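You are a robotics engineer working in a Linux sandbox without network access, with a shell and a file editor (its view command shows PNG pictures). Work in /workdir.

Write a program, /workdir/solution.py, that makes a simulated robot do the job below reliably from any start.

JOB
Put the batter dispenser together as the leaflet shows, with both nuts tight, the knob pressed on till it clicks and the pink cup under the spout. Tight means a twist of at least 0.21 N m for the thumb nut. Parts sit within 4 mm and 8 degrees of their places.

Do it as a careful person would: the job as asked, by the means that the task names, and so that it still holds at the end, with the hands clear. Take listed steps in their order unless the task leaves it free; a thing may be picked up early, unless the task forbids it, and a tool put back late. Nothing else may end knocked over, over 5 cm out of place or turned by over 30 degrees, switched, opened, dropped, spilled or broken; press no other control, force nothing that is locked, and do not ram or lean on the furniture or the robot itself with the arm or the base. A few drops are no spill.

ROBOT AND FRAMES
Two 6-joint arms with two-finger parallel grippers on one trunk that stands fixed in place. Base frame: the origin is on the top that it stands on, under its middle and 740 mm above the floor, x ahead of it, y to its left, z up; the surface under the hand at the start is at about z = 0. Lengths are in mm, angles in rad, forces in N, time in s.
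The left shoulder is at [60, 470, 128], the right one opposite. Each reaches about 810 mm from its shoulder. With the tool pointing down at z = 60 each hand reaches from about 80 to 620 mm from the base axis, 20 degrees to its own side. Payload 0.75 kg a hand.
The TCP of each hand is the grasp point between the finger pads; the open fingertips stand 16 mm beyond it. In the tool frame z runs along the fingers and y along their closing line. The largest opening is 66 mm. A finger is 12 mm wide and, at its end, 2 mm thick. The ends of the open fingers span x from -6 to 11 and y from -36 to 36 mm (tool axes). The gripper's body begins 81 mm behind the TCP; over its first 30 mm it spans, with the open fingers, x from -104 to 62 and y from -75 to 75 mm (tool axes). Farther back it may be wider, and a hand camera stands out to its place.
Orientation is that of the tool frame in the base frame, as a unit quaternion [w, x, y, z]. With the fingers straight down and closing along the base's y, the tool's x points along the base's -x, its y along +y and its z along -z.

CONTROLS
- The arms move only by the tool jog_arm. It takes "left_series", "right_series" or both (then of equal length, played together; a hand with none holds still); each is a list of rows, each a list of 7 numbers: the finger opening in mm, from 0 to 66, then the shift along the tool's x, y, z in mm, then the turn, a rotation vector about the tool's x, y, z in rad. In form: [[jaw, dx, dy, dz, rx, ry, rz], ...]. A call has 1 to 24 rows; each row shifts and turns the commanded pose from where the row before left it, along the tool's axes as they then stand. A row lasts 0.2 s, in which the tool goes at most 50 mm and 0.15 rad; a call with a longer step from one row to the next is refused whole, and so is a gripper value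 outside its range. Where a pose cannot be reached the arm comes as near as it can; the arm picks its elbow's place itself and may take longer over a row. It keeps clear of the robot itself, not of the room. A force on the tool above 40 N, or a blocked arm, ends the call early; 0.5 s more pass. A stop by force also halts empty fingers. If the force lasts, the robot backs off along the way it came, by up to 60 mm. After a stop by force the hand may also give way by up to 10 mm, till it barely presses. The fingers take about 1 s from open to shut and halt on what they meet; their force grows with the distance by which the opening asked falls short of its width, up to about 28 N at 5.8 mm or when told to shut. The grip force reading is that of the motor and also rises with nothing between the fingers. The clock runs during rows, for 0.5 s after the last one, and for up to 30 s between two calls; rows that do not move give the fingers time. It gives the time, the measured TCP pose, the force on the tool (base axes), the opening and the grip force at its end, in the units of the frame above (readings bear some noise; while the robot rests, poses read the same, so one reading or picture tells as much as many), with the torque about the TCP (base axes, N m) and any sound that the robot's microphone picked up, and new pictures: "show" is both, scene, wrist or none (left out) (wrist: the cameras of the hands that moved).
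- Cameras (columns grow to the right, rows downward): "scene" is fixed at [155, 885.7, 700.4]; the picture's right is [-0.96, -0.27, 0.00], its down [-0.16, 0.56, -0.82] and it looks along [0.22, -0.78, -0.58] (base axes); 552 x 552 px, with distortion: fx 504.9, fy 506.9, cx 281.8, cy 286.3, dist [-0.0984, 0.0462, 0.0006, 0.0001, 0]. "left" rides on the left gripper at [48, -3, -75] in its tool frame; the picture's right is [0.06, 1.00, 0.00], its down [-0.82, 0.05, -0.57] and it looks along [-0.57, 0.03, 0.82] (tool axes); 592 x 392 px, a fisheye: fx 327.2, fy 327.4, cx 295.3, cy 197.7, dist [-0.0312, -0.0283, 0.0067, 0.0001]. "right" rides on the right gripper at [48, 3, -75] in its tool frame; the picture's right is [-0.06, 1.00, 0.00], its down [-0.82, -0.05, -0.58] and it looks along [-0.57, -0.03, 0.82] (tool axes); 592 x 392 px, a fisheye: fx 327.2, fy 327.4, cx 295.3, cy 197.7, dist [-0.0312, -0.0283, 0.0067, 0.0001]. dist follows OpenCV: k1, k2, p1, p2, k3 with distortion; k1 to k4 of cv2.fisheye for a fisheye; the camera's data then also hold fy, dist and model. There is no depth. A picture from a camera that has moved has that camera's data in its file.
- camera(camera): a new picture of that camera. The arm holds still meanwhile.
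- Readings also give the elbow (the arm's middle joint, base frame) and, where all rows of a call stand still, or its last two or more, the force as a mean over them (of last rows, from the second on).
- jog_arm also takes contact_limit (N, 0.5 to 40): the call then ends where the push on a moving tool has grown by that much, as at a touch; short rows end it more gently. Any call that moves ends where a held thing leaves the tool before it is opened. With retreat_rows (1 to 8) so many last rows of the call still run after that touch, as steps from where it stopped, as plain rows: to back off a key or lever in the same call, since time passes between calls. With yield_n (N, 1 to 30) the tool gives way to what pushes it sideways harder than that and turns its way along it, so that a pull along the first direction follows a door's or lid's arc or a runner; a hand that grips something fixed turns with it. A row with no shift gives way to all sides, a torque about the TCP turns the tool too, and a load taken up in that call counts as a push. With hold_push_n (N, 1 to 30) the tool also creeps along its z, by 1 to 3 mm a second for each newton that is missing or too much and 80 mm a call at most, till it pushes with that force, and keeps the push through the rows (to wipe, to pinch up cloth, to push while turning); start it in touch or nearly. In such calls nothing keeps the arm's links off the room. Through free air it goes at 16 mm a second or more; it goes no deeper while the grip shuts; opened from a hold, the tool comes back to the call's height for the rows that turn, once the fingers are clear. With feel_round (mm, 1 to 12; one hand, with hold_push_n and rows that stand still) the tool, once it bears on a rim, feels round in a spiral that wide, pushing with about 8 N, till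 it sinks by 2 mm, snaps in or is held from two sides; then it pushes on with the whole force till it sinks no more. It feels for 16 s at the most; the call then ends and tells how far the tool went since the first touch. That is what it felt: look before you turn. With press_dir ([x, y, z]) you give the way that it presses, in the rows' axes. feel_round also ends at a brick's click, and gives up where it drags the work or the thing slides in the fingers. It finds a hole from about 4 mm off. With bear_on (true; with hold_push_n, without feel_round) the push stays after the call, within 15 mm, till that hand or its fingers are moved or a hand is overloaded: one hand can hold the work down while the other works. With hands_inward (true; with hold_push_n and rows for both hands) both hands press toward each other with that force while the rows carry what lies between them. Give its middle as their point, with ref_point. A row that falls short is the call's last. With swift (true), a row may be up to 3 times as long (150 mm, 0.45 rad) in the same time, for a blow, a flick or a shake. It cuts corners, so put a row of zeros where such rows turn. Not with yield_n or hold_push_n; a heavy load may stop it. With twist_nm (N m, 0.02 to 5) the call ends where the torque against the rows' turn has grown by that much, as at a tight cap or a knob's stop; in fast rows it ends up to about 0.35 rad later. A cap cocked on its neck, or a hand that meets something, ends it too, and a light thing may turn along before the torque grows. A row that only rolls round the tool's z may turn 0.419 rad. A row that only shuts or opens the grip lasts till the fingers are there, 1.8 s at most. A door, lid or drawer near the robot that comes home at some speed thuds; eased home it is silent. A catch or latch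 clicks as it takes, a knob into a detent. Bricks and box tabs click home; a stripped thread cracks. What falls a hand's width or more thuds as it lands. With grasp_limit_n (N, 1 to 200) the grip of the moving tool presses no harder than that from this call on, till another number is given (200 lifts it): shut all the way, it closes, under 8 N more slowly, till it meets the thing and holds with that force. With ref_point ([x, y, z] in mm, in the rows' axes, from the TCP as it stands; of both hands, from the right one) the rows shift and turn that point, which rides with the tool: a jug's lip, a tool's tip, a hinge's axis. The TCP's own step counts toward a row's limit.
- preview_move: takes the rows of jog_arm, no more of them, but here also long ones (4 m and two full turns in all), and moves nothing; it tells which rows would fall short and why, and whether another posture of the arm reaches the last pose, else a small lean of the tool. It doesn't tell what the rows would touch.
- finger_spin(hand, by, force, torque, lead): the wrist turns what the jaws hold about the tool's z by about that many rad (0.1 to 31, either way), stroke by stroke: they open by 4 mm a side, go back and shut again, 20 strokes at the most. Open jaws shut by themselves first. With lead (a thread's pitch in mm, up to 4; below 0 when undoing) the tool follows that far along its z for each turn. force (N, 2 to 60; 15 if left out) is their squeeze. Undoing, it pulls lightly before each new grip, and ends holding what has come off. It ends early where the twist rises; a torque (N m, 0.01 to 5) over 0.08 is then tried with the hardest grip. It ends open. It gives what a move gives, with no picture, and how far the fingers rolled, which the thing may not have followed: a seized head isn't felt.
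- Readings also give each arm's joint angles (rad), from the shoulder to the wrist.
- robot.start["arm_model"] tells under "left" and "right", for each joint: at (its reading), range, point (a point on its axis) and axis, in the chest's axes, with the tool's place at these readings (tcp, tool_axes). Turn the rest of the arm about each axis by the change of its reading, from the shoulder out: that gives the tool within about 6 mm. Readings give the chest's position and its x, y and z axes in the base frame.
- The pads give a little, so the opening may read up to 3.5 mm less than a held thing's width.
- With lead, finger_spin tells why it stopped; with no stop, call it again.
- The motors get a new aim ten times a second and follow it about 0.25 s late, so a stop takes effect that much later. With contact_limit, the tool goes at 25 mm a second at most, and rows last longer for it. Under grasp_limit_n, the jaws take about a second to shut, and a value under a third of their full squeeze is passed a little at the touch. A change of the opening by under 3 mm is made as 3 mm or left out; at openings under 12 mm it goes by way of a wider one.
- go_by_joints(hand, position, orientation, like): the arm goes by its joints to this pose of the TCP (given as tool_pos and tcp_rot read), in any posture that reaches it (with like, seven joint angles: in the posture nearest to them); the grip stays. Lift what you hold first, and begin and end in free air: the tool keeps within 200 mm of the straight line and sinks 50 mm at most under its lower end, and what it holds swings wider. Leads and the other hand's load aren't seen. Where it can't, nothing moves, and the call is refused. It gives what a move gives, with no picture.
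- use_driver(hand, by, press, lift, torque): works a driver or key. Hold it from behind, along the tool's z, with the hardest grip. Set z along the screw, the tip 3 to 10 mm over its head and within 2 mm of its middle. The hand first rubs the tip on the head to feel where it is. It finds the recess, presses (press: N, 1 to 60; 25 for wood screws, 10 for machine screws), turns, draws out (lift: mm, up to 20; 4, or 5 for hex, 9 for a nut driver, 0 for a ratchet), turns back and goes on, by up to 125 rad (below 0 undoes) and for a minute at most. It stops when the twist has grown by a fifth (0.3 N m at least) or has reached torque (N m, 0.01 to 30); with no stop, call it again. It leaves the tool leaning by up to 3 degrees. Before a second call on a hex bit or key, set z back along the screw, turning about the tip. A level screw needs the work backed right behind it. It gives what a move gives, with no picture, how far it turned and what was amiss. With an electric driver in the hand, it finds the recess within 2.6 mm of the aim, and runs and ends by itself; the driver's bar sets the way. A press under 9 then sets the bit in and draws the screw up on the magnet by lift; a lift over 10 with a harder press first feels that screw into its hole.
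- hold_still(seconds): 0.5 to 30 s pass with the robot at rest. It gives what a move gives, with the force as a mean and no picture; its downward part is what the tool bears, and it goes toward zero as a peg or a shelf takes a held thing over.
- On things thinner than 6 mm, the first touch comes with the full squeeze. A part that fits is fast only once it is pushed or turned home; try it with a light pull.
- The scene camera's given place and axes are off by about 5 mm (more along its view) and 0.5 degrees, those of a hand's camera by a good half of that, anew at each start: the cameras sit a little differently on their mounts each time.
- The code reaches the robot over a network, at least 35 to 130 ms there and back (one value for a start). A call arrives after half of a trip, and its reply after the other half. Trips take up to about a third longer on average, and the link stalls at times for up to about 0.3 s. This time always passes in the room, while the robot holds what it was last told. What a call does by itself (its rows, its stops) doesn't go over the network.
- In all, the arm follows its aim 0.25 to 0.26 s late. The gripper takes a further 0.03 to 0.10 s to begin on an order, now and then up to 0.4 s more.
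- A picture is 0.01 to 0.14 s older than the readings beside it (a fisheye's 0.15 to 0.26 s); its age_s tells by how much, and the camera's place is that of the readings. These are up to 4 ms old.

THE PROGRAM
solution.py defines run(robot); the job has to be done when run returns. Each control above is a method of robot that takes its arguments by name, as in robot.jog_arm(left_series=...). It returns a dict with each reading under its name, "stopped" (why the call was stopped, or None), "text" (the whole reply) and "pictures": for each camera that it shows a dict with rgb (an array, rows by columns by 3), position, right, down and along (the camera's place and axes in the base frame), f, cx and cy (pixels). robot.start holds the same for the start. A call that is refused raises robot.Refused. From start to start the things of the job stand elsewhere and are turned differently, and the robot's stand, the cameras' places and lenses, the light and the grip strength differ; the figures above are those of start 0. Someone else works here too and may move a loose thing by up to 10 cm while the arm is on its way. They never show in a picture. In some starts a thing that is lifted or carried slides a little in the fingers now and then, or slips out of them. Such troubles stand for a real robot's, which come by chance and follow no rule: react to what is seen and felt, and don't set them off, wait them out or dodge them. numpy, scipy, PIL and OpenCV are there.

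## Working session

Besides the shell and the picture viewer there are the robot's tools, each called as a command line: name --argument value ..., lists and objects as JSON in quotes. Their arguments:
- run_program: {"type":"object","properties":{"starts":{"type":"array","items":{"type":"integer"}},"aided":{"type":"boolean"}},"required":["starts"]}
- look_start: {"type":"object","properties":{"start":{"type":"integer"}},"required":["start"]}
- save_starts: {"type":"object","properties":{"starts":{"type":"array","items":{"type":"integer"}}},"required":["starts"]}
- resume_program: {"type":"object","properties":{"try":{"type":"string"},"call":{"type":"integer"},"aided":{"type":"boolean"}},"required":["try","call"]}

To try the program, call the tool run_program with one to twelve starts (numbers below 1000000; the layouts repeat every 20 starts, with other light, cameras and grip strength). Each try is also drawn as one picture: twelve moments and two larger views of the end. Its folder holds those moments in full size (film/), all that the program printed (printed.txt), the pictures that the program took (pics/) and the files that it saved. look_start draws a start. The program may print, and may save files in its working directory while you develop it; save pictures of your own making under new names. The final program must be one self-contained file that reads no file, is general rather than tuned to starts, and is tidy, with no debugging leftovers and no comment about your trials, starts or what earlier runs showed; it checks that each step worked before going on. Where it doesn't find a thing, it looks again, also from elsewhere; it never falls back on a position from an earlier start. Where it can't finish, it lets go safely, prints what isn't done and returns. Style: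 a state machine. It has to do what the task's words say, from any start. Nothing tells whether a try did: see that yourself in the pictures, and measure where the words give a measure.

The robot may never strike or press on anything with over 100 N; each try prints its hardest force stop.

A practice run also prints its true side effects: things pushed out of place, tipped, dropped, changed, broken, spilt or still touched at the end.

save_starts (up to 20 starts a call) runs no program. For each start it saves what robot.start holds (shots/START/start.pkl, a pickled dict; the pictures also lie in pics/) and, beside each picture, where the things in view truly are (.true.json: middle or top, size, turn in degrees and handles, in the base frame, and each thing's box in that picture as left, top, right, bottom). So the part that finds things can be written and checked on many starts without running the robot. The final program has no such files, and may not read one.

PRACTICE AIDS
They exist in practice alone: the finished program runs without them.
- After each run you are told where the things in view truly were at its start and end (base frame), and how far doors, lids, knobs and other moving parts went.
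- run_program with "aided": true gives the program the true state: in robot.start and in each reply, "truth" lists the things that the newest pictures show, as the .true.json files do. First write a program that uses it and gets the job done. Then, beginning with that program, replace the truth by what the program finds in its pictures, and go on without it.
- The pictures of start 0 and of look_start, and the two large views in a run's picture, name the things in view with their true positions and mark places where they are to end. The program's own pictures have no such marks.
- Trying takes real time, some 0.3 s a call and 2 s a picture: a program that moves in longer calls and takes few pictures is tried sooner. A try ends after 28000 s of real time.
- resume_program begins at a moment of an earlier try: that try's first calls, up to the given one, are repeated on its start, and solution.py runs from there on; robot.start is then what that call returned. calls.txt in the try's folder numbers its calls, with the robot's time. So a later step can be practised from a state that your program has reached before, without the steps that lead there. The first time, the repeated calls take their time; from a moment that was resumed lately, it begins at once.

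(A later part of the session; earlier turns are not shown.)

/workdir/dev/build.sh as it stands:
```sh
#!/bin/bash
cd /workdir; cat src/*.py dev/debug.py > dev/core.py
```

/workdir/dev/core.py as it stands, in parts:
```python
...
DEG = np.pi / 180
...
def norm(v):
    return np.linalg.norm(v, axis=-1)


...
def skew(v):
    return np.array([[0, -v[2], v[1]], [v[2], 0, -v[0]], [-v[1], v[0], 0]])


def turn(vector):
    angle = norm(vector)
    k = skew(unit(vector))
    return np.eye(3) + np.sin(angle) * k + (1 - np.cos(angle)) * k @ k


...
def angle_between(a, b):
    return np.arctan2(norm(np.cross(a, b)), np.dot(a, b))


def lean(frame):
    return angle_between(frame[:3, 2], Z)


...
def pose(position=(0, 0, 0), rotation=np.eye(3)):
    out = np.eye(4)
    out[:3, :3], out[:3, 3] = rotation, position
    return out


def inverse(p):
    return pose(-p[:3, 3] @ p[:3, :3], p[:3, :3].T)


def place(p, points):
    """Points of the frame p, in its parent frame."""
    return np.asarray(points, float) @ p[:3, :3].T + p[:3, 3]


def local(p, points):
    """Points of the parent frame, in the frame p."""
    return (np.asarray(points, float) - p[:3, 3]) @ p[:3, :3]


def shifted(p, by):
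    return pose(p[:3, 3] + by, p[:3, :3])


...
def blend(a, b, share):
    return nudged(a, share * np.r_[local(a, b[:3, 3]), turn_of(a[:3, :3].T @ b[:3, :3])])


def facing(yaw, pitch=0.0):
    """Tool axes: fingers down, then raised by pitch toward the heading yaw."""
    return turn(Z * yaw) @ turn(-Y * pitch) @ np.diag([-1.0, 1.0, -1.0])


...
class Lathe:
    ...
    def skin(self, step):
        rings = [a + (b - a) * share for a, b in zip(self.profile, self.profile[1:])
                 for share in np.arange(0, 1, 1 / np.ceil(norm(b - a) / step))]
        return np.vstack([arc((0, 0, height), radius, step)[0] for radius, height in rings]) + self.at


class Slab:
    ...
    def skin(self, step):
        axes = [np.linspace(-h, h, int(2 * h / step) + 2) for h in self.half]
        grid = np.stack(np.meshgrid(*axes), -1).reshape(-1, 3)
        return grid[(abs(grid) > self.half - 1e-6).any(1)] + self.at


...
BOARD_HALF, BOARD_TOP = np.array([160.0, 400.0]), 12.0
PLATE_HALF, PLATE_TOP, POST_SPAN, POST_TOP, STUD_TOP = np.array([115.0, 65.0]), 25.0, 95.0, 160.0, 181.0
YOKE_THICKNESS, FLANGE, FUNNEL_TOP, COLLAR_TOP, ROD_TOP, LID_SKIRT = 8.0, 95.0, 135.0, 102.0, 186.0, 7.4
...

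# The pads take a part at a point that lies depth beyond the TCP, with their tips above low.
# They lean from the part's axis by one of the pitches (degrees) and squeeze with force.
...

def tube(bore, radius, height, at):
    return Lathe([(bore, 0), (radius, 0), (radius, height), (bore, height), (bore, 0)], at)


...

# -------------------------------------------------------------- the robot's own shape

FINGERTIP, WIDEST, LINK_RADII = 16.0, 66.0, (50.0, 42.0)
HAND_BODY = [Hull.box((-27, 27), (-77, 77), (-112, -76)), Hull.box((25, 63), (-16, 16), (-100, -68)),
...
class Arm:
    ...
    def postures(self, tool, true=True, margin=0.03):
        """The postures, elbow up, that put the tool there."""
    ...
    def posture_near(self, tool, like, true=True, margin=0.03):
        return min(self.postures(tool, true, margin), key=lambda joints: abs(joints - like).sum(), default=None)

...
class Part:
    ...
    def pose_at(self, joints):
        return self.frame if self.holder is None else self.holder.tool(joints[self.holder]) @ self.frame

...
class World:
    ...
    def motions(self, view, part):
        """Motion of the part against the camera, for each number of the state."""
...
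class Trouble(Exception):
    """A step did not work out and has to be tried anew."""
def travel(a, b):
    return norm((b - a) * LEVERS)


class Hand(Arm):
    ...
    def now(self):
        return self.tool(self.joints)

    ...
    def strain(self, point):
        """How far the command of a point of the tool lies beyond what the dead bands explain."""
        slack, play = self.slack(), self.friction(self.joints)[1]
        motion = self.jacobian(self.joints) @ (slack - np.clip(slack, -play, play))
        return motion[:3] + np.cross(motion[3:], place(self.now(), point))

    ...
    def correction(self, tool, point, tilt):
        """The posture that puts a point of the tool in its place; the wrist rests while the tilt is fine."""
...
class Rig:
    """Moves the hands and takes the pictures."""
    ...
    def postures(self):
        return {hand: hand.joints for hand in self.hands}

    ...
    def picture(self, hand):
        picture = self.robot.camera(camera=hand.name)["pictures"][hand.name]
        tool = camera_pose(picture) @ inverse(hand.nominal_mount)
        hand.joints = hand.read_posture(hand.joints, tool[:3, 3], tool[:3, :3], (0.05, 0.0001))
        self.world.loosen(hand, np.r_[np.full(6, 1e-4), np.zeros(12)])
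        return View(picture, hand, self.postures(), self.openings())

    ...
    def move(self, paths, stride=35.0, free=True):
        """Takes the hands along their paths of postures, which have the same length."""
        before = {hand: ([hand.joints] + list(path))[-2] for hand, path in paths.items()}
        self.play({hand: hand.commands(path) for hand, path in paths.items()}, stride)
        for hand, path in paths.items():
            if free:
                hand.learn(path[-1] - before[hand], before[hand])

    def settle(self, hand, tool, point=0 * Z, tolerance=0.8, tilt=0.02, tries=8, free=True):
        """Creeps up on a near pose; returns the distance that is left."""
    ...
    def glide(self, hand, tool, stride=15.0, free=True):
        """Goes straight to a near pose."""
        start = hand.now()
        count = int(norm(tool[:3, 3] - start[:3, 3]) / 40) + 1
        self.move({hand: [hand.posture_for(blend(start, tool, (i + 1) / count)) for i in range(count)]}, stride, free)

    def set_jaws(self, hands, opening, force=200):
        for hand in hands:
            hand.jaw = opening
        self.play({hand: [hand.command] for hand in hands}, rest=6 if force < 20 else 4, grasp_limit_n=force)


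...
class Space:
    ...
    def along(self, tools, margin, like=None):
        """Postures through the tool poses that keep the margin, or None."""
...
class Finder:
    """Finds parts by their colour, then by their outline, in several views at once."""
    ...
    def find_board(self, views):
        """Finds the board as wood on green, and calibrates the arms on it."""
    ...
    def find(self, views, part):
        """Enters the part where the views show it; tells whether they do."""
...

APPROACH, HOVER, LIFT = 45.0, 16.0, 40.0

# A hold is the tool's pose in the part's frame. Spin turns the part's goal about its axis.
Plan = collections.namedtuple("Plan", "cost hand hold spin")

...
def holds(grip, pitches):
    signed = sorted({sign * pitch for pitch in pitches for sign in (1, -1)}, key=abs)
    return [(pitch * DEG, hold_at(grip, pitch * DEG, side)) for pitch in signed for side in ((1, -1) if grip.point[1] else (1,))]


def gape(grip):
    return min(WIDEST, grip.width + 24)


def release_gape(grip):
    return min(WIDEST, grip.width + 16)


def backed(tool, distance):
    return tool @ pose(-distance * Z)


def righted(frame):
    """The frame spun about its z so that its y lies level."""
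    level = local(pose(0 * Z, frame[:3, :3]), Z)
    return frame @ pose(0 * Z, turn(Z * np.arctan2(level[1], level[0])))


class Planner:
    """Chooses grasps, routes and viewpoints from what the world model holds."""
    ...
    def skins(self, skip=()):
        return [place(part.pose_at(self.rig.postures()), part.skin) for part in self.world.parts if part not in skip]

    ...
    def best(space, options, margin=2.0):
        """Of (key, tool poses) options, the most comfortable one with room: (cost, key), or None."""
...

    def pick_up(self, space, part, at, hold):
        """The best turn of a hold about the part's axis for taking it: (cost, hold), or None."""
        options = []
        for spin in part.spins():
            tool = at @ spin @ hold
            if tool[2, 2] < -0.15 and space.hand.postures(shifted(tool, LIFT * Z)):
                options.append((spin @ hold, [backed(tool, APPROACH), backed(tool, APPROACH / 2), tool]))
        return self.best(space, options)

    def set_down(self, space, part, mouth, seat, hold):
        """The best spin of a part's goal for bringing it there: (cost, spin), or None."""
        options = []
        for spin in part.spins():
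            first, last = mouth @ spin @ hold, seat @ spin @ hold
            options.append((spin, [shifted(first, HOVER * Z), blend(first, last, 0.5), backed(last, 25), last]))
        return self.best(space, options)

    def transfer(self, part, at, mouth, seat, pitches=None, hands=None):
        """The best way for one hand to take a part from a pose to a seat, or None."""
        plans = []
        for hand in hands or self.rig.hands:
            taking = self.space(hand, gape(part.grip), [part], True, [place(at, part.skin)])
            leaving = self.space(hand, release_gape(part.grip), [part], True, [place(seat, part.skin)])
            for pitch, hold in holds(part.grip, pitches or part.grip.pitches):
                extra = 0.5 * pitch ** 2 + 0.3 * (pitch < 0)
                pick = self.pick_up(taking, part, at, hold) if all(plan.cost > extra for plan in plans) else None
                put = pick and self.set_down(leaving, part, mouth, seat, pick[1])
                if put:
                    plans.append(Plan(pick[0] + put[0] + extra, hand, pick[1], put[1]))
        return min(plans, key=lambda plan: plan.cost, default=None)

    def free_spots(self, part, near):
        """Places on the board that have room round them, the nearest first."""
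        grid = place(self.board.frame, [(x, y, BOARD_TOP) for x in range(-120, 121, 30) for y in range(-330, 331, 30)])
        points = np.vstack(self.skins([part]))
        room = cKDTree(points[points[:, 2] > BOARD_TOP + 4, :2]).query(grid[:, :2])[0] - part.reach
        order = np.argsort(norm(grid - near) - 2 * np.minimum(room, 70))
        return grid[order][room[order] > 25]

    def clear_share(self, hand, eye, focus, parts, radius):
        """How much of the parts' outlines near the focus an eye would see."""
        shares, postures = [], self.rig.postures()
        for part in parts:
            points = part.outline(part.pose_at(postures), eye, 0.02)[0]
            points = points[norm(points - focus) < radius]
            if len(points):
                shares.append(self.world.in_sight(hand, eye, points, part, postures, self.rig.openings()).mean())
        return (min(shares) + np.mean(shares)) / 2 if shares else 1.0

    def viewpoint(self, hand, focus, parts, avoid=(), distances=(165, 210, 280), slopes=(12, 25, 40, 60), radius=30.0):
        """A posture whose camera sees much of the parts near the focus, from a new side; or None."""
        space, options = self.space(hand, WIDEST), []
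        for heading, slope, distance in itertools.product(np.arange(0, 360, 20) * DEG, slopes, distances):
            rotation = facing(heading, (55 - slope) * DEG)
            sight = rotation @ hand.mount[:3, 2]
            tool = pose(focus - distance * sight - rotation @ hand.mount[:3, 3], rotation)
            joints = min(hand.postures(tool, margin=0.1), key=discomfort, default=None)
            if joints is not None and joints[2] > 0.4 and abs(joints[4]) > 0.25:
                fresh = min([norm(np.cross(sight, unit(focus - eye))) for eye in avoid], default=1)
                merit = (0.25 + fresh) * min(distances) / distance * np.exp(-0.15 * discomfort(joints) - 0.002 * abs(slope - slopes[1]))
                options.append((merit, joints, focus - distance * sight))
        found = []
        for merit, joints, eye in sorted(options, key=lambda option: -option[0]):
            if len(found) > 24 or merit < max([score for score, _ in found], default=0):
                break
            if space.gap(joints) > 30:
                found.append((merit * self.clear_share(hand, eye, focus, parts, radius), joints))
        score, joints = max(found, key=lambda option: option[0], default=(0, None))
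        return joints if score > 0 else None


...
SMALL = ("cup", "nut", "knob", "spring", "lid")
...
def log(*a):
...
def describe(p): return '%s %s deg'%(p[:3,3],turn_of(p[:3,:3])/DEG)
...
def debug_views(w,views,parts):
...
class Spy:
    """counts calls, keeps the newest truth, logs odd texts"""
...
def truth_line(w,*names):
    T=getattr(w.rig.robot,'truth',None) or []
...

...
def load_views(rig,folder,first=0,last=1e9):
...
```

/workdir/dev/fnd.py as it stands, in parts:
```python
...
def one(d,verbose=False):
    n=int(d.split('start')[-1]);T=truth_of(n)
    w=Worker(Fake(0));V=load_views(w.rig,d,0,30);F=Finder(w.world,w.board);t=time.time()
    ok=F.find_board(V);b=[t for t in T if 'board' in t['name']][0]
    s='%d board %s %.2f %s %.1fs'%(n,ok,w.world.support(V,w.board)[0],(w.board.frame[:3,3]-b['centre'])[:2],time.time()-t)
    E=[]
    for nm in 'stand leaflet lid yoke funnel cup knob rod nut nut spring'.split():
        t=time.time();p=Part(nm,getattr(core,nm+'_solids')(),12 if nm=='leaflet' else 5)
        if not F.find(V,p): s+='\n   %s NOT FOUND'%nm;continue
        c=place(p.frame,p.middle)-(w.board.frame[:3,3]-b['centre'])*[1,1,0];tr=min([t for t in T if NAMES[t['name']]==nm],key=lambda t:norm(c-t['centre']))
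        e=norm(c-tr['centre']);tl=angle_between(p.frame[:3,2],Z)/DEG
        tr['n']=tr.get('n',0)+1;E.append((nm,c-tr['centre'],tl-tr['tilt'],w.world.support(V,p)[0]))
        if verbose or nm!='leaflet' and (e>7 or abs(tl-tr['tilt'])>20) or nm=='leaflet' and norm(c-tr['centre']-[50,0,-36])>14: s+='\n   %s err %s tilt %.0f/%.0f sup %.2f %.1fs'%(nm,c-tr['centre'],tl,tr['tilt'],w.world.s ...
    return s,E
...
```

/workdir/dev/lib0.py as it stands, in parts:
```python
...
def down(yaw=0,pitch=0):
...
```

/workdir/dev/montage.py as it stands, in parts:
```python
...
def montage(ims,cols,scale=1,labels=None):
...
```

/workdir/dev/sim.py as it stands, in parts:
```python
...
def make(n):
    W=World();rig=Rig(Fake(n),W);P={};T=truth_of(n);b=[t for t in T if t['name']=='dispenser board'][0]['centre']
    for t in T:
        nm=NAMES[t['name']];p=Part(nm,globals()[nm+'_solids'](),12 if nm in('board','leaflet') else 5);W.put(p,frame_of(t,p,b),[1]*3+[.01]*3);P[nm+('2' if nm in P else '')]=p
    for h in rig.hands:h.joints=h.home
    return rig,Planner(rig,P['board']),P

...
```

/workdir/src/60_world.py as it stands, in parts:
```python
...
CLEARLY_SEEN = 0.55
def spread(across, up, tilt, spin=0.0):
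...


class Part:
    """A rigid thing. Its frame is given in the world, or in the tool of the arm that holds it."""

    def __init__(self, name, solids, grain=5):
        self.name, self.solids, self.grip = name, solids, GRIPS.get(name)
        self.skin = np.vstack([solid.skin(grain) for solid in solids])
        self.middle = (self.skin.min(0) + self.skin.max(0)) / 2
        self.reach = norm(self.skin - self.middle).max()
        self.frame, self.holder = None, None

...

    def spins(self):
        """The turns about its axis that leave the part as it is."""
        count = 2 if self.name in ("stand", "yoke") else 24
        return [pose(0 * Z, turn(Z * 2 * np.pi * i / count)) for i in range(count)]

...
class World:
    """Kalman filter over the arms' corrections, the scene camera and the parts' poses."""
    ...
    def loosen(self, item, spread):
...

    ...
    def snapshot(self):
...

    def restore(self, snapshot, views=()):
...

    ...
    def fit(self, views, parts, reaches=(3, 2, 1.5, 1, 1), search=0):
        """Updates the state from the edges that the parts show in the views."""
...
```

```bash
cd /workdir
python3 - <<'E'
p='src/30_parts.py';s=open(p).read()
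a=s.index("# The pads take");b=s.index("def tube(")
s=s[:a]+'''# The pads take a part at a point that lies depth beyond the TCP, with their tips above low, or by up to
# rise higher. They lean from the part's axis by one of the pitches (degrees) and squeeze with force.
Grip = collections.namedtuple("Grip", "point width depth low rise pitches force")
GRIPS = {
    "stand": Grip((POST_SPAN, 0, 148), 16, 0, 100, 0, (25, 35, 45, 55, 65, 75), 200),
    "cup": Grip((0, 0, 26), 48, 3, 11, 4, (0, 15, 30, 45, 55), 8),
    "yoke": Grip((0, 52.8, 4), 14.4, 10, -2, 5, (0, 15, 30, 40), 200),
    "nut": Grip((0, 0, 11.5), 31, 8, 3.5, 5, (0,), 200),
    "funnel": Grip((0, 44.7, 125), 2, 4, 105, 0, (0, 15, 30, 45, 55), 200),
    "rod": Grip((0, 0, 168), 8, 2, 140, 13, (15, 30, 45, 60, 75, 90), 200),
    "spring": Grip((0, 0, 18), 14.6, 7, 7, 8, (20, 30, 40, 50, 70, 90), 200),
    "lid": Grip((0, 0, 22), 26, 8, 14.5, 0, (15, 25, 35, 45), 200),
    "knob": Grip((0, 0, 17), 30, 6, 7, 8, (0, 15, 25, 35, 45, 55), 200),
}


'''+s[b:]
s=s.replace('''

# -------------------------------------------------------------- the robot's own shape''','''

SOLIDS = dict(board=board_solids, leaflet=leaflet_solids, stand=stand_solids, cup=cup_solids, yoke=yoke_solids, nut=nut_solids,
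              funnel=funnel_solids, rod=rod_solids, spring=spring_solids, lid=lid_solids, knob=knob_solids)


# -------------------------------------------------------------- the robot's own shape''')
open(p,'w').write(s)

p='src/60_world.py';s=open(p).read()
s=s.replace('''    def __init__(self, name, solids, grain=5):
        self.name, self.solids, self.grip = name, solids, GRIPS.get(name)
        self.skin = np.vstack([solid.skin(grain) for solid in solids])''','''    def __init__(self, name):
        self.name, self.solids, self.grip = name, SOLIDS[name](), GRIPS.get(name)
        self.skin = np.vstack([solid.skin(5 if self.grip else 12) for solid in self.solids])''')
s=s.replace('''    def spins(self):''','''    def centre(self):
        return place(self.frame, self.middle)

    def spins(self):''')
open(p,'w').write(s)

p='src/80_plans.py';s=open(p).read()
s=s.replace('''APPROACH, HOVER, LIFT = 45.0, 16.0, 40.0
''','''APPROACH, HOVER, LIFT = 45.0, 16.0, 40.0
ANY_PITCH = (0, 15, 30, 45, 60, 75, 90, 105, 120, 135, 150)
LYING = dict(knob=90, nut=38, cup=78)
''')
s=s.replace('''Plan = collections.namedtuple("Plan", "cost hand hold spin")''','''Plan = collections.namedtuple("Plan", "cost hand hold spin")''')
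s=s.replace('''    level = local(pose(0 * Z, frame[:3, :3]), Z)
    return frame @ pose(0 * Z, turn(Z * np.arctan2(level[1], level[0])))
''','''    level = frame[2, :3]
    return frame @ pose(0 * Z, turn(Z * np.arctan2(level[1], level[0])))


def resting(part, spot, rotation=np.eye(3)):
    """The pose in which a part with this rotation lies on a spot."""
    frame = pose(spot - rotation @ part.middle, rotation)
    return shifted(frame, Z * (spot[2] - place(frame, part.skin)[:, 2].min()))
''')
a=s.index("    def pick_up(");b=s.index("    def clear_share(")
s=s[:a]+'''    def pick_up(self, space, part, at, hold):
        """The best turn of a hold about the part's axis for taking it: (cost, hold), or None."""
        for rise in np.linspace(0, part.grip.rise, 1 + int(np.ceil(part.grip.rise / 4))):
            options = []
            for spin in part.spins():
                tool = shifted(at @ spin @ hold, rise * Z)
                if tool[2, 2] < -0.15 and abs(tool[2, 1]) < 0.5 and space.hand.postures(shifted(tool, LIFT * Z)):
                    options.append((inverse(at) @ tool, [backed(tool, APPROACH), backed(tool, APPROACH / 2), tool]))
            found = self.best(space, options)
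            if found or not options:
                return found and (found[0] + 0.05 * rise, found[1])
        return None

    def set_down(self, space, part, mouth, seat, hold):
        """The best spin of a part's goal for bringing it there: (cost, spin), or None."""
        options = []
        for spin in part.spins():
            first, last = mouth @ spin @ hold, seat @ spin @ hold
            if last[2, 2] < 0.05 and abs(last[2, 1]) < 0.5:
                options.append((spin, [shifted(first, HOVER * Z), blend(first, last, 0.5), backed(last, 25), last]))
        return self.best(space, options)

    def picks(self, part, at, pitches):
        """The ways to take a part from a pose: (cost, hand, hold) each, the best first."""
        found = []
        for hand in self.rig.hands:
            space = self.space(hand, gape(part.grip), [part], True, [place(at, part.skin)])
            for pitch, hold in holds(part.grip, pitches):
                pick = self.pick_up(space, part, at, hold)
                if pick:
                    found.append((pick[0] + 0.5 * pitch ** 2 + 0.3 * (pitch < 0), hand, pick[1]))
        return sorted(found, key=lambda pick: pick[0])

    def transfer(self, part, picks, mouth, seat):
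        """The best of the picks for bringing a part to a seat, or None."""
        spaces = {hand: self.space(hand, release_gape(part.grip), [part], True, [place(seat, part.skin)]) for hand in self.rig.hands}
        plans = []
        for cost, hand, hold in picks:
            put = all(plan.cost > cost for plan in plans) and self.set_down(spaces[hand], part, mouth, seat, hold)
            if put:
                plans.append(Plan(cost + put[0], hand, hold, put[1]))
        return min(plans, key=lambda plan: plan.cost, default=None)

    def free_spots(self, part, near, keep_off=()):
        """Places on the board that have room round them, the nearest first."""
        grid = place(self.board.frame, [(x, y, BOARD_TOP) for x in range(-120, 121, 30) for y in range(-330, 331, 30)])
        points = np.vstack(self.skins([part]) + list(keep_off))
        room = cKDTree(points[points[:, 2] > BOARD_TOP + 4, :2]).query(grid[:, :2])[0] - part.reach
        order = np.argsort(norm(grid - near) - 2 * np.minimum(room, 70))
        return grid[order][room[order] > 22]

    def relay(self, part, picks, near, onward, keep_off=()):
        """A plan and a pose for standing a part on the board, such that onward(pose) holds; or None."""
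        for spot in self.free_spots(part, near, keep_off)[:30] if picks else ():
            rest = resting(part, spot)
            plan = self.transfer(part, picks[:8], rest, rest)
            if plan and onward(rest):
                return plan, rest
        return None

    def lay_down(self, part, picks, near):
        """A plan and a pose for laying a part on its side, from where it can be stood up; or None."""
        for spot, heading in itertools.product(self.free_spots(part, near)[:10:2], np.arange(0, 360, 30) * DEG):
            rest = resting(part, spot, turn(Z * heading) @ turn(Y * LYING[part.name] * DEG))
            plan = self.transfer(part, picks[:8], rest, rest)
            if plan and self.relay(part, self.picks(part, rest, ANY_PITCH[2:5]), near, np.any):
                return plan, rest
        return None

'''+s[b:]
s=s.replace('''    def viewpoint(self, hand, focus, parts, avoid=(), distances=(165, 210, 280), slopes=(12, 25, 40, 60), radius=30.0):
        """A posture whose camera sees much of the parts near the focus, from a new side; or None."""''','''    def viewpoint(self, hand, focus, parts, avoid=(), distances=(165, 210, 280), slopes=(12, 25, 40, 60), radius=30.0):
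        """A posture whose camera sees much of the parts near the focus, from a new side: (score, posture)."""''')
s=s.replace('''        score, joints = max(found, key=lambda option: option[0], default=(0, None))
        return joints if score > 0 else None''','''        return max(found, key=lambda option: option[0], default=(0, None))''')
open(p,'w').write(s)
E
cat > src/86_skills.py <<'E'
# ----------------------------------------------------------------------------- skills

LOOKOUTS = ((210, 390, -90), (170, 150, -30), (330, 110, -70), (290, 260, 10), (410, 280, -50), (470, 400, -95))


class Worker:
    """Looks at parts, takes them and sets them down."""

    def __init__(self, robot):
        self.world, self.board = World(), Part("board")
        self.rig, self.finder = Rig(robot, self.world), Finder(self.world, self.board)
        self.planner = Planner(self.rig, self.board)

    def load(self, hand):
        return next((part for part in self.world.parts if part.holder is hand), None)

    def go(self, hand, goal, jaw=None):
        """Travels to a posture, sending the other hand home if it is in the way."""
        jaw, other = hand.jaw if jaw is None else jaw, self.rig.other(hand)
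        route = self.planner.space(hand, max(jaw, hand.opening)).route(hand.joints, goal)
        if route is None and travel(other.joints, other.home) > 40 and goal is not hand.home:
            self.park(other)
            route = self.planner.space(hand, max(jaw, hand.opening)).route(hand.joints, goal)
        if route is None:
            raise Trouble("no free route for the %s hand" % hand.name)
        hand.jaw = jaw
        self.rig.move({hand: route})

    def reach(self, hand, tool, jaw=None):
        goal = min(hand.postures(tool), key=discomfort, default=None)
        if goal is None:
            raise Trouble("a pose is out of reach")
        self.go(hand, goal, jaw)

    def park(self, *hands):
        for hand in hands:
            if travel(hand.joints, hand.home) > 40:
                self.go(hand, hand.home)

    def look_round(self, variant):
        """Pictures of the whole table, from places that change with the variant."""
        views, swerve = [], turn(Z * 2.4 * variant) @ X * min(variant, 1)
        self.park(*self.rig.hands)
        for hand in self.rig.hands:
            for x, y, yaw in LOOKOUTS:
                tool = pose((x + 30 * swerve[0], (y + 30 * swerve[1]) * hand.side, 290), facing((yaw + 15 * swerve[0]) * hand.side * DEG))
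                space = self.planner.space(hand, WIDEST)
                paths = (space.along([shifted(tool, rise * Z)], 25) for rise in (0, 45, 80))
                for path in itertools.islice(filter(None, paths), 1):
                    self.go(hand, path[0], WIDEST)
                    views.append(self.rig.picture(hand))
            self.park(hand)
        return views

    def watch(self, hands, focus, parts, avoid=(), **options):
        """Takes one of the free hands to where it sees the parts well; returns that hand, or None."""
        choices = {hand: self.planner.viewpoint(hand, focus, parts, avoid, **options) for hand in hands}
        hand = max(hands, key=lambda each: choices[each][0])
        if choices[hand][0] > 0:
            self.go(hand, choices[hand][1], WIDEST)
            return hand
        return None

    def close_looks(self, part):
        """Pictures of a part from two sides."""
        views, near = [], max(140, 2.2 * part.reach)
        for _ in range(2):
            hand = self.watch(self.rig.hands, part.centre(), [part], [view.eye for view in views], radius=part.reach,
                              distances=(near, near + 45, near + 110), slopes=(20, 32, 45, 60))
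            if hand:
                views.append(self.rig.picture(hand))
        return views

    def inspect(self, part):
        """Makes sure from near how a part lies; tells whether it is there."""
        views = self.close_looks(part)
        found = bool(views) and self.finder.find(views, part)
        if found:
            debug_views(self, views, [part])
            self.level(part)
        return found

    def level(self, part):
        """A part that stands nearly upright on one floor stands quite upright on it."""
        floor = self.finder.floor(place(part.frame, part.skin[part.skin[:, 2] < part.skin[:, 2].min() + 1]))
        if part.name in SMALL and lean(part.frame) < 12 * DEG and np.ptp(floor) < 1 and abs(part.frame[2, 3] - floor[0]) < 4:
            self.world.put(part, resting(part, np.r_[part.centre()[:2], floor[0]]), spread(1, 0.7, 0.002))
        elif part.name not in ("stand", "yoke"):
            self.world.put(part, righted(part.frame), spread(0.7, 0.7, 0.01))

    def follow(self, views, parts, near, far=None):
        """Refits parts that may have moved a little, or else by more; tells whether the first one is seen."""
        fits = []
        for doubt, search in ((near, 0), (far, 24)):
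            if doubt is not None and max([support for support, _ in fits], default=0) < 0.75:
                saved = self.world.snapshot()
                for part, share in zip(parts, [1.0] + [0.3] * len(parts)):
                    self.world.loosen(part, share * doubt)
                self.world.fit(views, parts, (4, 3, 2, 1.5, 1, 1) if search else (2.5, 1.5, 1, 1), search)
                support, count = self.world.support(views, parts[0])
                log("   follow", parts[0].name, search, round(support, 2), count, np.array([100 * self.world.support([v], p)[0] for p in parts for v in views]).round())
                debug_views(self, views, parts)
                if support > CLEARLY_SEEN - 0.1 and count > 12:
                    fits.append((support - 0.002 * search, self.world.snapshot()))
                self.world.restore(saved, views)
        if fits:
            self.world.restore(max(fits, key=lambda fit: fit[0])[1], views)
        return bool(fits)

    def take(self, part, hand, hold):
        grip, rig = part.grip, self.rig
        self.park(rig.other(hand))
        self.reach(hand, backed(part.frame @ hold, APPROACH), gape(grip))
        for distance in (22, 5):
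            before = part.centre()
            seen = self.follow([rig.picture(hand)], [part], spread(1, 0.3, 0.003, 0.005), spread(8, 0.5, 0.005, 0.05))
            if not seen or norm(part.centre() - before) > 7:
                self.withdraw(hand)
                raise Trouble("the %s is not where it was" % part.name)
            tool = part.frame @ hold
            rig.settle(hand, backed(tool, max(distance, min(norm(hand.now()[:3, 3] - tool[:3, 3]) - 8, 35))), tolerance=1.5, tries=4)
            rig.glide(hand, backed(tool, distance))
        miss = rig.settle(hand, tool, grip.depth * Z)
        rig.set_jaws([hand], 0, grip.force)
        log("   grip miss %.1f opening %.1f" % (miss, hand.opening))
        if not grip.width - 6 < hand.opening < grip.width + 4:
            self.let_go(hand, gape(grip))
            raise Trouble("the fingers missed the %s" % part.name)
        frame = inverse(hand.now()) @ part.frame
        self.world.put(part, shifted(frame, -Y * (frame @ hold)[1, 3]), spread(0.5, 0.5, 0.01, 0.01), hand)
        rig.glide(hand, shifted(hand.now(), LIFT * Z))
        self.follow([rig.picture(hand)], [part], spread(1.5, 1.5, 0.05, 0.01), spread(4, 4, 0.15, 0.05))
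        log("   in hand", describe(part.frame @ hold))

    def let_go(self, hand, opening):
        """Opens the fingers and draws them back."""
        part = self.load(hand)
        if part:
            self.world.put(part, hand.now() @ part.frame, spread(1, 1, 0.02, 0.01))
        self.rig.set_jaws([hand], opening)
        self.withdraw(hand)

    def withdraw(self, hand):
        for distance in (APPROACH, 0.75 * APPROACH, 0.5 * APPROACH):
            if hand.posture_near(backed(hand.now(), distance), hand.joints, margin=0.05) is not None:
                self.rig.glide(hand, backed(hand.now(), distance), 10)
                break

    def lower(self, part, mouth, seat, beyond=3.0):
        """Lowers a held part from mouth to seat till it bears; returns the height that is left."""
        hand = part.holder
        foot, span = part.frame[:3, 3], max(mouth[2, 3] - seat[2, 3], 1.0)
        for _ in range(60):
            height = place(hand.now(), foot)[2] - seat[2, 3]
            push = -hand.strain(foot)[2]
            at = blend(seat, mouth, np.clip(height / span, 0, 1))
            log("     lower h %.1f push %.1f off" % (height, push), (place(hand.now(), foot) - at[:3, 3])[:2], hand.force)
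            if push > (4 if height < 2.5 else 7) or height < 0.5 - beyond:
                break
            step = np.clip(min(span - height, height - 4) / 1.5, 2, 15)
            at = blend(seat, mouth, np.clip((height - step) / span, 0, 1))
            at[2, 3] = seat[2, 3] + height - step
            self.rig.move({hand: [hand.correction(at @ inverse(part.frame), foot, 0.04)]}, 10, free=False)
        return height

    def stand_on_board(self, part, rest):
        """Sets a held part down in a resting pose."""
        hand = part.holder
        self.reach(hand, shifted(rest, LIFT * Z) @ inverse(part.frame))
        self.follow([self.rig.picture(hand)], [part, self.board], spread(1, 1, 0.03, 0.01), spread(4, 4, 0.15, 0.05))
        self.rig.glide(hand, shifted(rest, 9 * Z) @ inverse(part.frame))
        self.rig.settle(hand, shifted(rest, 5 * Z) @ inverse(part.frame), part.frame[:3, 3], 1.5, 0.03, 5)
        self.lower(part, shifted(rest, 5 * Z), rest)
        self.let_go(hand, release_gape(part.grip))

    def line_up(self, part, mates, mouth):
        """Brings a held part right over the pose that mouth() gives, under the eyes of both hands."""
        hand, rig = part.holder, self.rig
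        self.reach(hand, shifted(mouth(), HOVER * Z) @ inverse(part.frame))
        eye = place(hand.now(), hand.mount[:3, 3])
        eyes = [hand, self.watch([rig.other(hand)], mouth()[:3, 3] + 8 * Z, [part] + mates, [eye], radius=max(part.reach, 25))]
        for height in (7.0, 2.0):
            views = [rig.picture(each) for each in eyes if each]
            if not self.follow(views, [part] + mates, spread(1, 1, 0.03, 0.01), spread(4, 4, 0.15, 0.05)):
                raise Trouble("the %s has slipped" % part.name)
            miss = rig.settle(hand, shifted(mouth(), height * Z) @ inverse(part.frame), part.frame[:3, 3], 0.5, 0.012, 10)
            log("   lined up miss %.2f" % miss, describe(inverse(mouth()) @ hand.now() @ part.frame))
        return [each for each in eyes if each]
E
cat > src/90_job.py <<'E'
# -------------------------------------------------------------------------------- the job

# A part meets its guide with its foot at mouth, and ends with it at seat on its base.
Step = collections.namedtuple("Step", "label name guide mouth base seat")
STEPS = (
    Step("cup in the ring", "cup", "stand", 34 * Z, "stand", 26 * Z),
    Step("yoke on the posts", "yoke", "stand", STUD_TOP * Z, "stand", POST_TOP * Z),
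    Step("first nut tight", "nut", "stand", STUD_TOP * Z + POST_SPAN * X, "stand", 168 * Z + POST_SPAN * X),
    Step("second nut tight", "nut", "stand", STUD_TOP * Z - POST_SPAN * X, "stand", 168 * Z - POST_SPAN * X),
    Step("funnel in the yoke", "funnel", "yoke", 12 * Z, "yoke", (YOKE_THICKNESS - FLANGE) * Z),
    Step("rod in the funnel", "rod", "funnel", FUNNEL_TOP * Z, "funnel", 1 * Z),
    Step("spring over the rod", "spring", "rod", ROD_TOP * Z, "rod", COLLAR_TOP * Z),
    Step("lid on the funnel", "lid", "rod", ROD_TOP * Z, "funnel", (FUNNEL_TOP - LID_SKIRT) * Z),
    Step("knob pressed on", "knob", "rod", ROD_TOP * Z, "rod", (ROD_TOP - 12) * Z),
)
SEARCH_ORDER = ("stand", "leaflet", "lid", "yoke", "funnel", "cup", "knob", "rod", "nut", "nut", "spring")


class Job(Worker):
    """The state machine: each state is a method that returns the next state."""

    def __init__(self, robot):
        super().__init__(robot)
        self.stock = [Part(name) for name in SEARCH_ORDER]
        self.named = {part.name: part for part in self.stock}
        self.stand, self.mounted, self.rounds = self.named["stand"], {}, 0
        self.step = self.part = self.plan = self.rest = None
        self.eyes = []

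    def mouth(self):
        return self.named[self.step.guide].frame @ pose(self.step.mouth)

    def seat(self, step=None):
        step = step or self.step
        return self.named[step.base].frame @ pose(step.seat)

    def mates(self):
        return [self.named[name] for name in dict.fromkeys((self.step.guide, self.step.base))] + [self.named["yoke"]] * (self.step.name == "nut")

    def survey(self):
        views = self.look_round(self.rounds)
        self.rounds += 1
        if self.board.frame is None and not self.finder.find_board(views):
            raise Trouble("the board is not in sight")
        for part in self.stock:
            if part.frame is None:
                self.finder.find(views, part)
        return self.next_step

    def next_step(self):
        self.step = next((step for step in STEPS if step not in self.mounted), None)
        if self.step is None:
            return None
        loose = [part for part in self.stock if part.name == self.step.name and part not in self.mounted.values()]
        known = [part for part in loose if part.frame is not None]
        if not known:
            return self.survey
        self.part = min(known, key=lambda part: norm(part.centre() - self.mouth()[:3, 3]))
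        return self.choose_grasp if self.inspect(self.part) else self.survey

    def direct_plan(self, at):
        step, mouth = self.step, self.mouth()
        release = {"nut": shifted(mouth, -4 * Z), "spring": shifted(self.seat(), 22 * Z)}.get(step.name, self.seat())
        return self.planner.transfer(self.part, self.planner.picks(self.part, at, self.part.grip.pitches), mouth, release)

    def choose_grasp(self):
        part, planner = self.part, self.planner
        self.plan, self.rest = self.direct_plan(part.frame), None
        if self.plan is None:
            picks, middle = planner.picks(part, part.frame, ANY_PITCH), np.array([300, 0, 0])
            self.plan, self.rest = (planner.relay(part, picks, middle, self.direct_plan)
                                    or (part.name in LYING and planner.lay_down(part, picks, middle)) or (None, None))
        if self.plan is None:
            raise Trouble("there is no way to take the %s" % part.name)
        log("plan", self.plan.hand.name, "%.2f" % self.plan.cost, "pitch %.0f" % (angle_between(self.plan.hold[:3, 2], -Z) / DEG), None if self.rest is None else self.rest[:3, 3])
        return self.pick

    def pick(self):
        self.take(self.part, self.plan.hand, self.plan.hold)
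        return self.approach if self.rest is None else self.put_by

    def put_by(self):
        self.stand_on_board(self.part, self.rest @ self.plan.spin)
        return self.next_step

    def approach(self):
        self.eyes = self.line_up(self.part, self.mates(), lambda: self.mouth() @ self.plan.spin)
        return {"nut": self.screw, "knob": self.press}.get(self.step.name, self.insert)

    def insert(self):
        self.lower(self.part, self.mouth() @ self.plan.spin, self.seat() @ self.plan.spin)
        self.let_go(self.plan.hand, release_gape(self.part.grip))
        return self.check

    def screw(self):
        return None

    def press(self):
        return None

    def check(self):
        part = self.part
        seen = self.follow([self.rig.picture(hand) for hand in self.eyes], [part] + self.mates(), spread(2, 2, 0.03, 0.02), spread(5, 5, 0.1, 0.05))
        off = inverse(self.seat()) @ part.frame
        log("check", seen, off[:3, 3], "tilt %.1f" % (lean(off) / DEG))
        truth_line(self, part.name, "stand")
        self.mounted[self.step] = part
        return self.next_step
E
cat >> dev/debug.py <<'E'
def dev_run(robot,stop_at=None,patch=None):
    """runs the state machine, saving the job before each state; /workdir/dev/resume.txt names a saved one"""
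    spy=Spy(robot);f='/workdir/dev/resume.txt'
    if robot.start['time_s']>1:
        job,name,_N[0]=pickle.load(open(open(f).read().strip(),'rb'));job.rig.robot=spy;state=getattr(job,name)
        for p in job.stock+[job.board]:
            q=Part(p.name);p.grip,p.solids,p.skin=q.grip,q.solids,q.skin
        job.mounted={[t for t in STEPS if t.label==s.label][0]:p for s,p in job.mounted.items()}
        if job.step: job.step=[t for t in STEPS if t.label==job.step.label][0]
    else: job=Job(spy);state=job.survey
    os.makedirs('states',exist_ok=True)
    while state:
        job.rig.robot=None;pickle.dump((job,state.__name__,_N[0]),open('states/%04d_%s.pkl'%(_N[0],state.__name__),'wb'));job.rig.robot=spy
        log('STATE',state.__name__,job.step and job.step.label)
        if stop_at and stop_at(job,state.__name__): break
        state=job.advance(state) if hasattr(job,'advance') else state()
    return job
E
python3 - <<'E'
import re
p='src/90_job.py';s=open(p).read()
s=s.replace('''Step = collections.namedtuple("Step", "label name guide mouth base seat")''','''Step = collections.namedtuple("Step", "label name guide mouth base seat")''')
a=s.index("STEPS = (");b=s.index("SEARCH_ORDER")
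s=s[:a]+'''STEPS = (
    Step("cup in the ring", "cup", "stand", (0, 0, 34), "stand", (0, 0, 26)),
    Step("yoke on the posts", "yoke", "stand", (0, 0, STUD_TOP), "stand", (0, 0, POST_TOP)),
    Step("first nut tight", "nut", "stand", (POST_SPAN, 0, STUD_TOP), "stand", (POST_SPAN, 0, 168)),
    Step("second nut tight", "nut", "stand", (-POST_SPAN, 0, STUD_TOP), "stand", (-POST_SPAN, 0, 168)),
    Step("funnel in the yoke", "funnel", "yoke", (0, 0, 12), "yoke", (0, 0, YOKE_THICKNESS - FLANGE)),
    Step("rod in the funnel", "rod", "funnel", (0, 0, FUNNEL_TOP), "funnel", (0, 0, 1)),
    Step("spring over the rod", "spring", "rod", (0, 0, ROD_TOP), "rod", (0, 0, COLLAR_TOP)),
    Step("lid on the funnel", "lid", "rod", (0, 0, ROD_TOP), "funnel", (0, 0, FUNNEL_TOP - LID_SKIRT)),
    Step("knob pressed on", "knob", "rod", (0, 0, ROD_TOP), "rod", (0, 0, ROD_TOP - 12)),
)
'''+s[b:]
open(p,'w').write(s)
for p in('dev/sim.py','dev/fnd.py'):
    s=open(p).read()
    s=s.replace("Part(nm,globals()[nm+'_solids'](),12 if nm in('board','leaflet') else 5)","Part(nm)").replace("Part(nm,getattr(core,nm+'_solids')(),12 if nm=='leaflet' else 5)","Part(nm)")
    open(p,'w').write(s)
E
dev/build.sh; cat > solution.py <<'E'
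import sys;sys.path.insert(0,'/workdir/dev')
from core import *
def run(robot):
    dev_run(robot)
E
cd dev; python3 -c "import core"
```

```text
(no output)
```

run_program --starts '[34]' --aided true

```text
start 34: the program crashed; ended at 161 s after 68 calls; force stops 0; side effects: none; picture: runs/012_start34/film.png
truly, at the start (base frame, mm): dispenser stand middle [281.0, -22.0, 103.0], turned -90.0 degrees; small pink cup middle [408.0, -90.0, 27.0], turned -168.0 degrees; funnel yoke middle [301.0, 263.0, 28.0], turned 0.0 degrees; batter funnel middle [450.0, -338.0, 80.0], turned -39.0 degrees; valve rod middle [416.0, -207.0, 105.0], turned -90.0 degrees; valve spring middle [411.0, 16.0, 26.0], turned 103.0 degrees; funnel lid middle [229.0, -250.0, 27.0], turned 28.0 degrees; thumb nut middle [119.0, 159.0, 9.0], turned 144.0 degrees; thumb nut middle [396.0, 153.0, 21.0], turned 5.0 degrees; valve knob middle [349.0, 146.0, 25.0], turned -170.0 degrees; dispenser board middle [316.0, -22.0, 20.0], turned -90.0 degrees; dispenser leaflet middle [594.0, 285.0, 133.0], turned -89.0 degrees
truly, at the end (base frame, mm): dispenser stand middle [281.0, -22.0, 103.0], turned -90.0 degrees; small pink cup middle [408.0, -90.0, 27.0], turned -168.0 degrees; funnel yoke middle [301.0, 263.0, 28.0], turned 0.0 degrees; batter funnel middle [450.0, -338.0, 80.0], turned -39.0 degrees; valve rod middle [416.0, -207.0, 105.0], turned -90.0 degrees; valve spring middle [411.0, 16.0, 26.0], turned 103.0 degrees; funnel lid middle [229.0, -250.0, 27.0], turned 28.0 degrees; thumb nut middle [119.0, 159.0, 9.0], turned 144.0 degrees; thumb nut middle [396.0, 153.0, 21.0], turned 5.0 degrees; valve knob middle [349.0, 146.0, 25.0], turned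 -170.0 degrees; dispenser board middle [316.0, -22.0, 20.0], turned -90.0 degrees; dispenser leaflet middle [594.0, 285.0, 133.0], turned -89.0 degrees
Traceback (most recent call last):
  File "solution.py", line 4, in run
    dev_run(robot)
    ~~~~~~~^^^^^^^
  File "/workdir/dev/core.py", line 1927, in dev_run
    state=job.advance(state) if hasattr(job,'advance') else state()
                                                            ~~~~~^^
  File "/workdir/dev/core.py", line 1828, in pick
    self.take(self.part, self.plan.hand, self.plan.hold)
    ~~~~~~~~~^^^^^^^^^^^^^^^^^^^^^^^^^^^^^^^^^^^^^^^^^^^
  File "/workdir/dev/core.py", line 1680, in take
    raise Trouble("the %s is not where it was" % part.name)
core.Trouble: the cup is not where it was
```

```bash
cd /workdir; cat > dev/dbg.py <<'E'
import sys,glob,cv2
sys.path.insert(0,'/workdir/dev')
from montage import montage
d=glob.glob('/workdir/runs/%s*'%sys.argv[1])[0];a,b=int(sys.argv[2]),int(sys.argv[3]);sc=float(sys.argv[4]) if len(sys.argv)>4 else 0.9
fs=[f for f in sorted(glob.glob(d+'/dbg/*.jpg')) if a<=int(f[-8:-4])<=b][:15]
cv2.imwrite('/workdir/view/a.jpg',montage([cv2.imread(f) for f in fs],min(len(fs),5),sc));print(len(fs))
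E
tail -n +40 runs/012_start34/log.txt | cut -c1-200; python3 dev/dbg.py 012 0 99
```

```text
  28   44       nut score 0.11 support 0.78 220 [117.4 159.5   8. ] tilt 4
  28   44       nut score 0.11 support 0.79 218 [117.5 159.5   7.9] tilt 4
  28   45       spring score 0.14 support 0.79 289 [411.6  16.4  26. ] tilt 1
  28   45       spring score 0.09 support 0.49 265 [411.3  15.4  21.8] tilt 58
  28   45       spring score 0.09 support 0.46 277 [411.3  15.3  24.3] tilt 113
  28   45       spring score 0.08 support 0.46 250 [410.1  16.1  20.7] tilt 55
  28   45 STATE next_step None
  32   56       cup score 0.11 support 0.33 314 [437.7 -50.   39.3] tilt 142
  32   56       cup score 0.08 support 0.24 378 [446.8 -46.8  34. ] tilt 22
  32   56       cup score 0.07 support 0.32 282 [456.  -59.6  35.8] tilt 13
  32   56       cup score 0.04 support 0.22 379 [440.9 -47.   40.2] tilt 54
  32   56 STATE survey cup in the ring
  60   84       cup score 0.25 support 0.64 818 [409.2 -89.7  26.4] tilt 3
  60   84       cup score 0.25 support 0.63 827 [409.1 -89.7  26.5] tilt 3
  60   84       cup score 0.24 support 0.62 829 [409.2 -89.6  26.5] tilt 3
  60   84       cup score 0.24 support 0.61 836 [408.8 -89.6  26.8] tilt 5
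  60   84 STATE next_step cup in the ring
  64   91       cup score 0.09 support 0.60 440 [409.4 -89.6  25.3] tilt 1
  64   91       cup score 0.06 support 0.21 208 [454.4 -55.7  37.5] tilt 101
  64   91       cup score 0.06 support 0.24 353 [454.8 -51.4  31.2] tilt 21
  64   91       cup score 0.06 support 0.18 173 [450.5 -58.   37.7] tilt 100
  64   91 STATE choose_grasp cup in the ring
  64   92 plan right 0.25 pitch 0 None
  64   92 STATE pick cup in the ring
  67   97    follow cup 0 0.34 322 [34.]
  67   97    follow cup 24 0.33 322 [33.]
4
```

View /workdir/view/a.jpg

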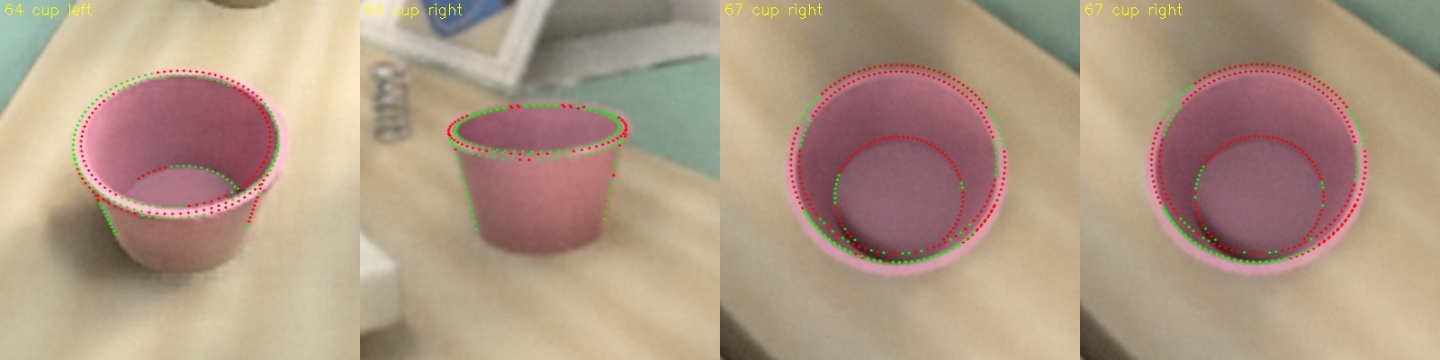

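```bash
cd /workdir/dev; cat > rp.py <<'E'
from sim import *
import core
def state(run,name):
    d=glob.glob('/workdir/runs/%s*'%run)[0];job,st,n=pickle.load(open(glob.glob(d+'/states/'+name+'*')[0],'rb'))
    for p in job.stock+[job.board]:
        q=Part(p.name);p.grip,p.solids,p.skin=q.grip,q.solids,q.skin
    return job,d
def sig(job,v,part):
    M=job.world.motions(v,part);M[:,job.world.slots[part]]=0;c=place(part.pose_at(v.joints),part.middle);J=M[:3]-skew(c)@M[3:]
    return np.sqrt(np.diag(J@job.world.covariance@J.T))
def clean():
    import shutil;shutil.rmtree('dbg',ignore_errors=True);open('log.txt','w').close()
def show(cols=5,sc=.9):
    from montage import montage
    fs=sorted(glob.glob('dbg/*.jpg'))[:20];cv2.imwrite('/workdir/view/a.jpg',montage([cv2.imread(f) for f in fs],min(cols,len(fs)),sc))
E
python3 - <<'E'
from rp import *
clean()
job,d=state('012','0028_next');cup=job.named['cup'];print(cup.centre())
V=load_views(job.rig,d,29,32)+load_views(job.rig,d,61,99)
for h in job.rig.hands: print(h.offsets*1000,describe(inverse(h.nominal_base)@h.base),describe(inverse(h.nominal_mount)@h.mount))
for v in V: print(v.n,v.owner.name,sig(job,v,cup),norm(v.eye-cup.centre()))
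debug_views(job,V[:4],[cup]);debug_views(job,V[4:],[cup]);show()
E
```

```text
[409.4 -89.4  26.7]
[-10.1   1.    8.4  39.6  -1.5  23.5] [0.1 3.3 2.7] [-0.1  0.1  0.3] deg [-0.   0.3 -3. ] [0.2 0.3 0.1] deg
[ -1.7   6.9  11.7  14.9 -20.1 -10.8] [-0.2 -2.2  1. ] [-0.2 -0.7 -0. ] deg [-0.7  0.3 -1.3] [-0.   0.1  0. ] deg
30 left [1.  1.  0.5] 182.4974828251897
32 right [1.2 2.2 0.6] 250.64125759647555
62 left [1.  1.  0.5] 183.6433480521156
64 right [1.2 2.2 0.6] 247.4810306028453
67 right [1.  1.  0.4] 147.18568518621257
```

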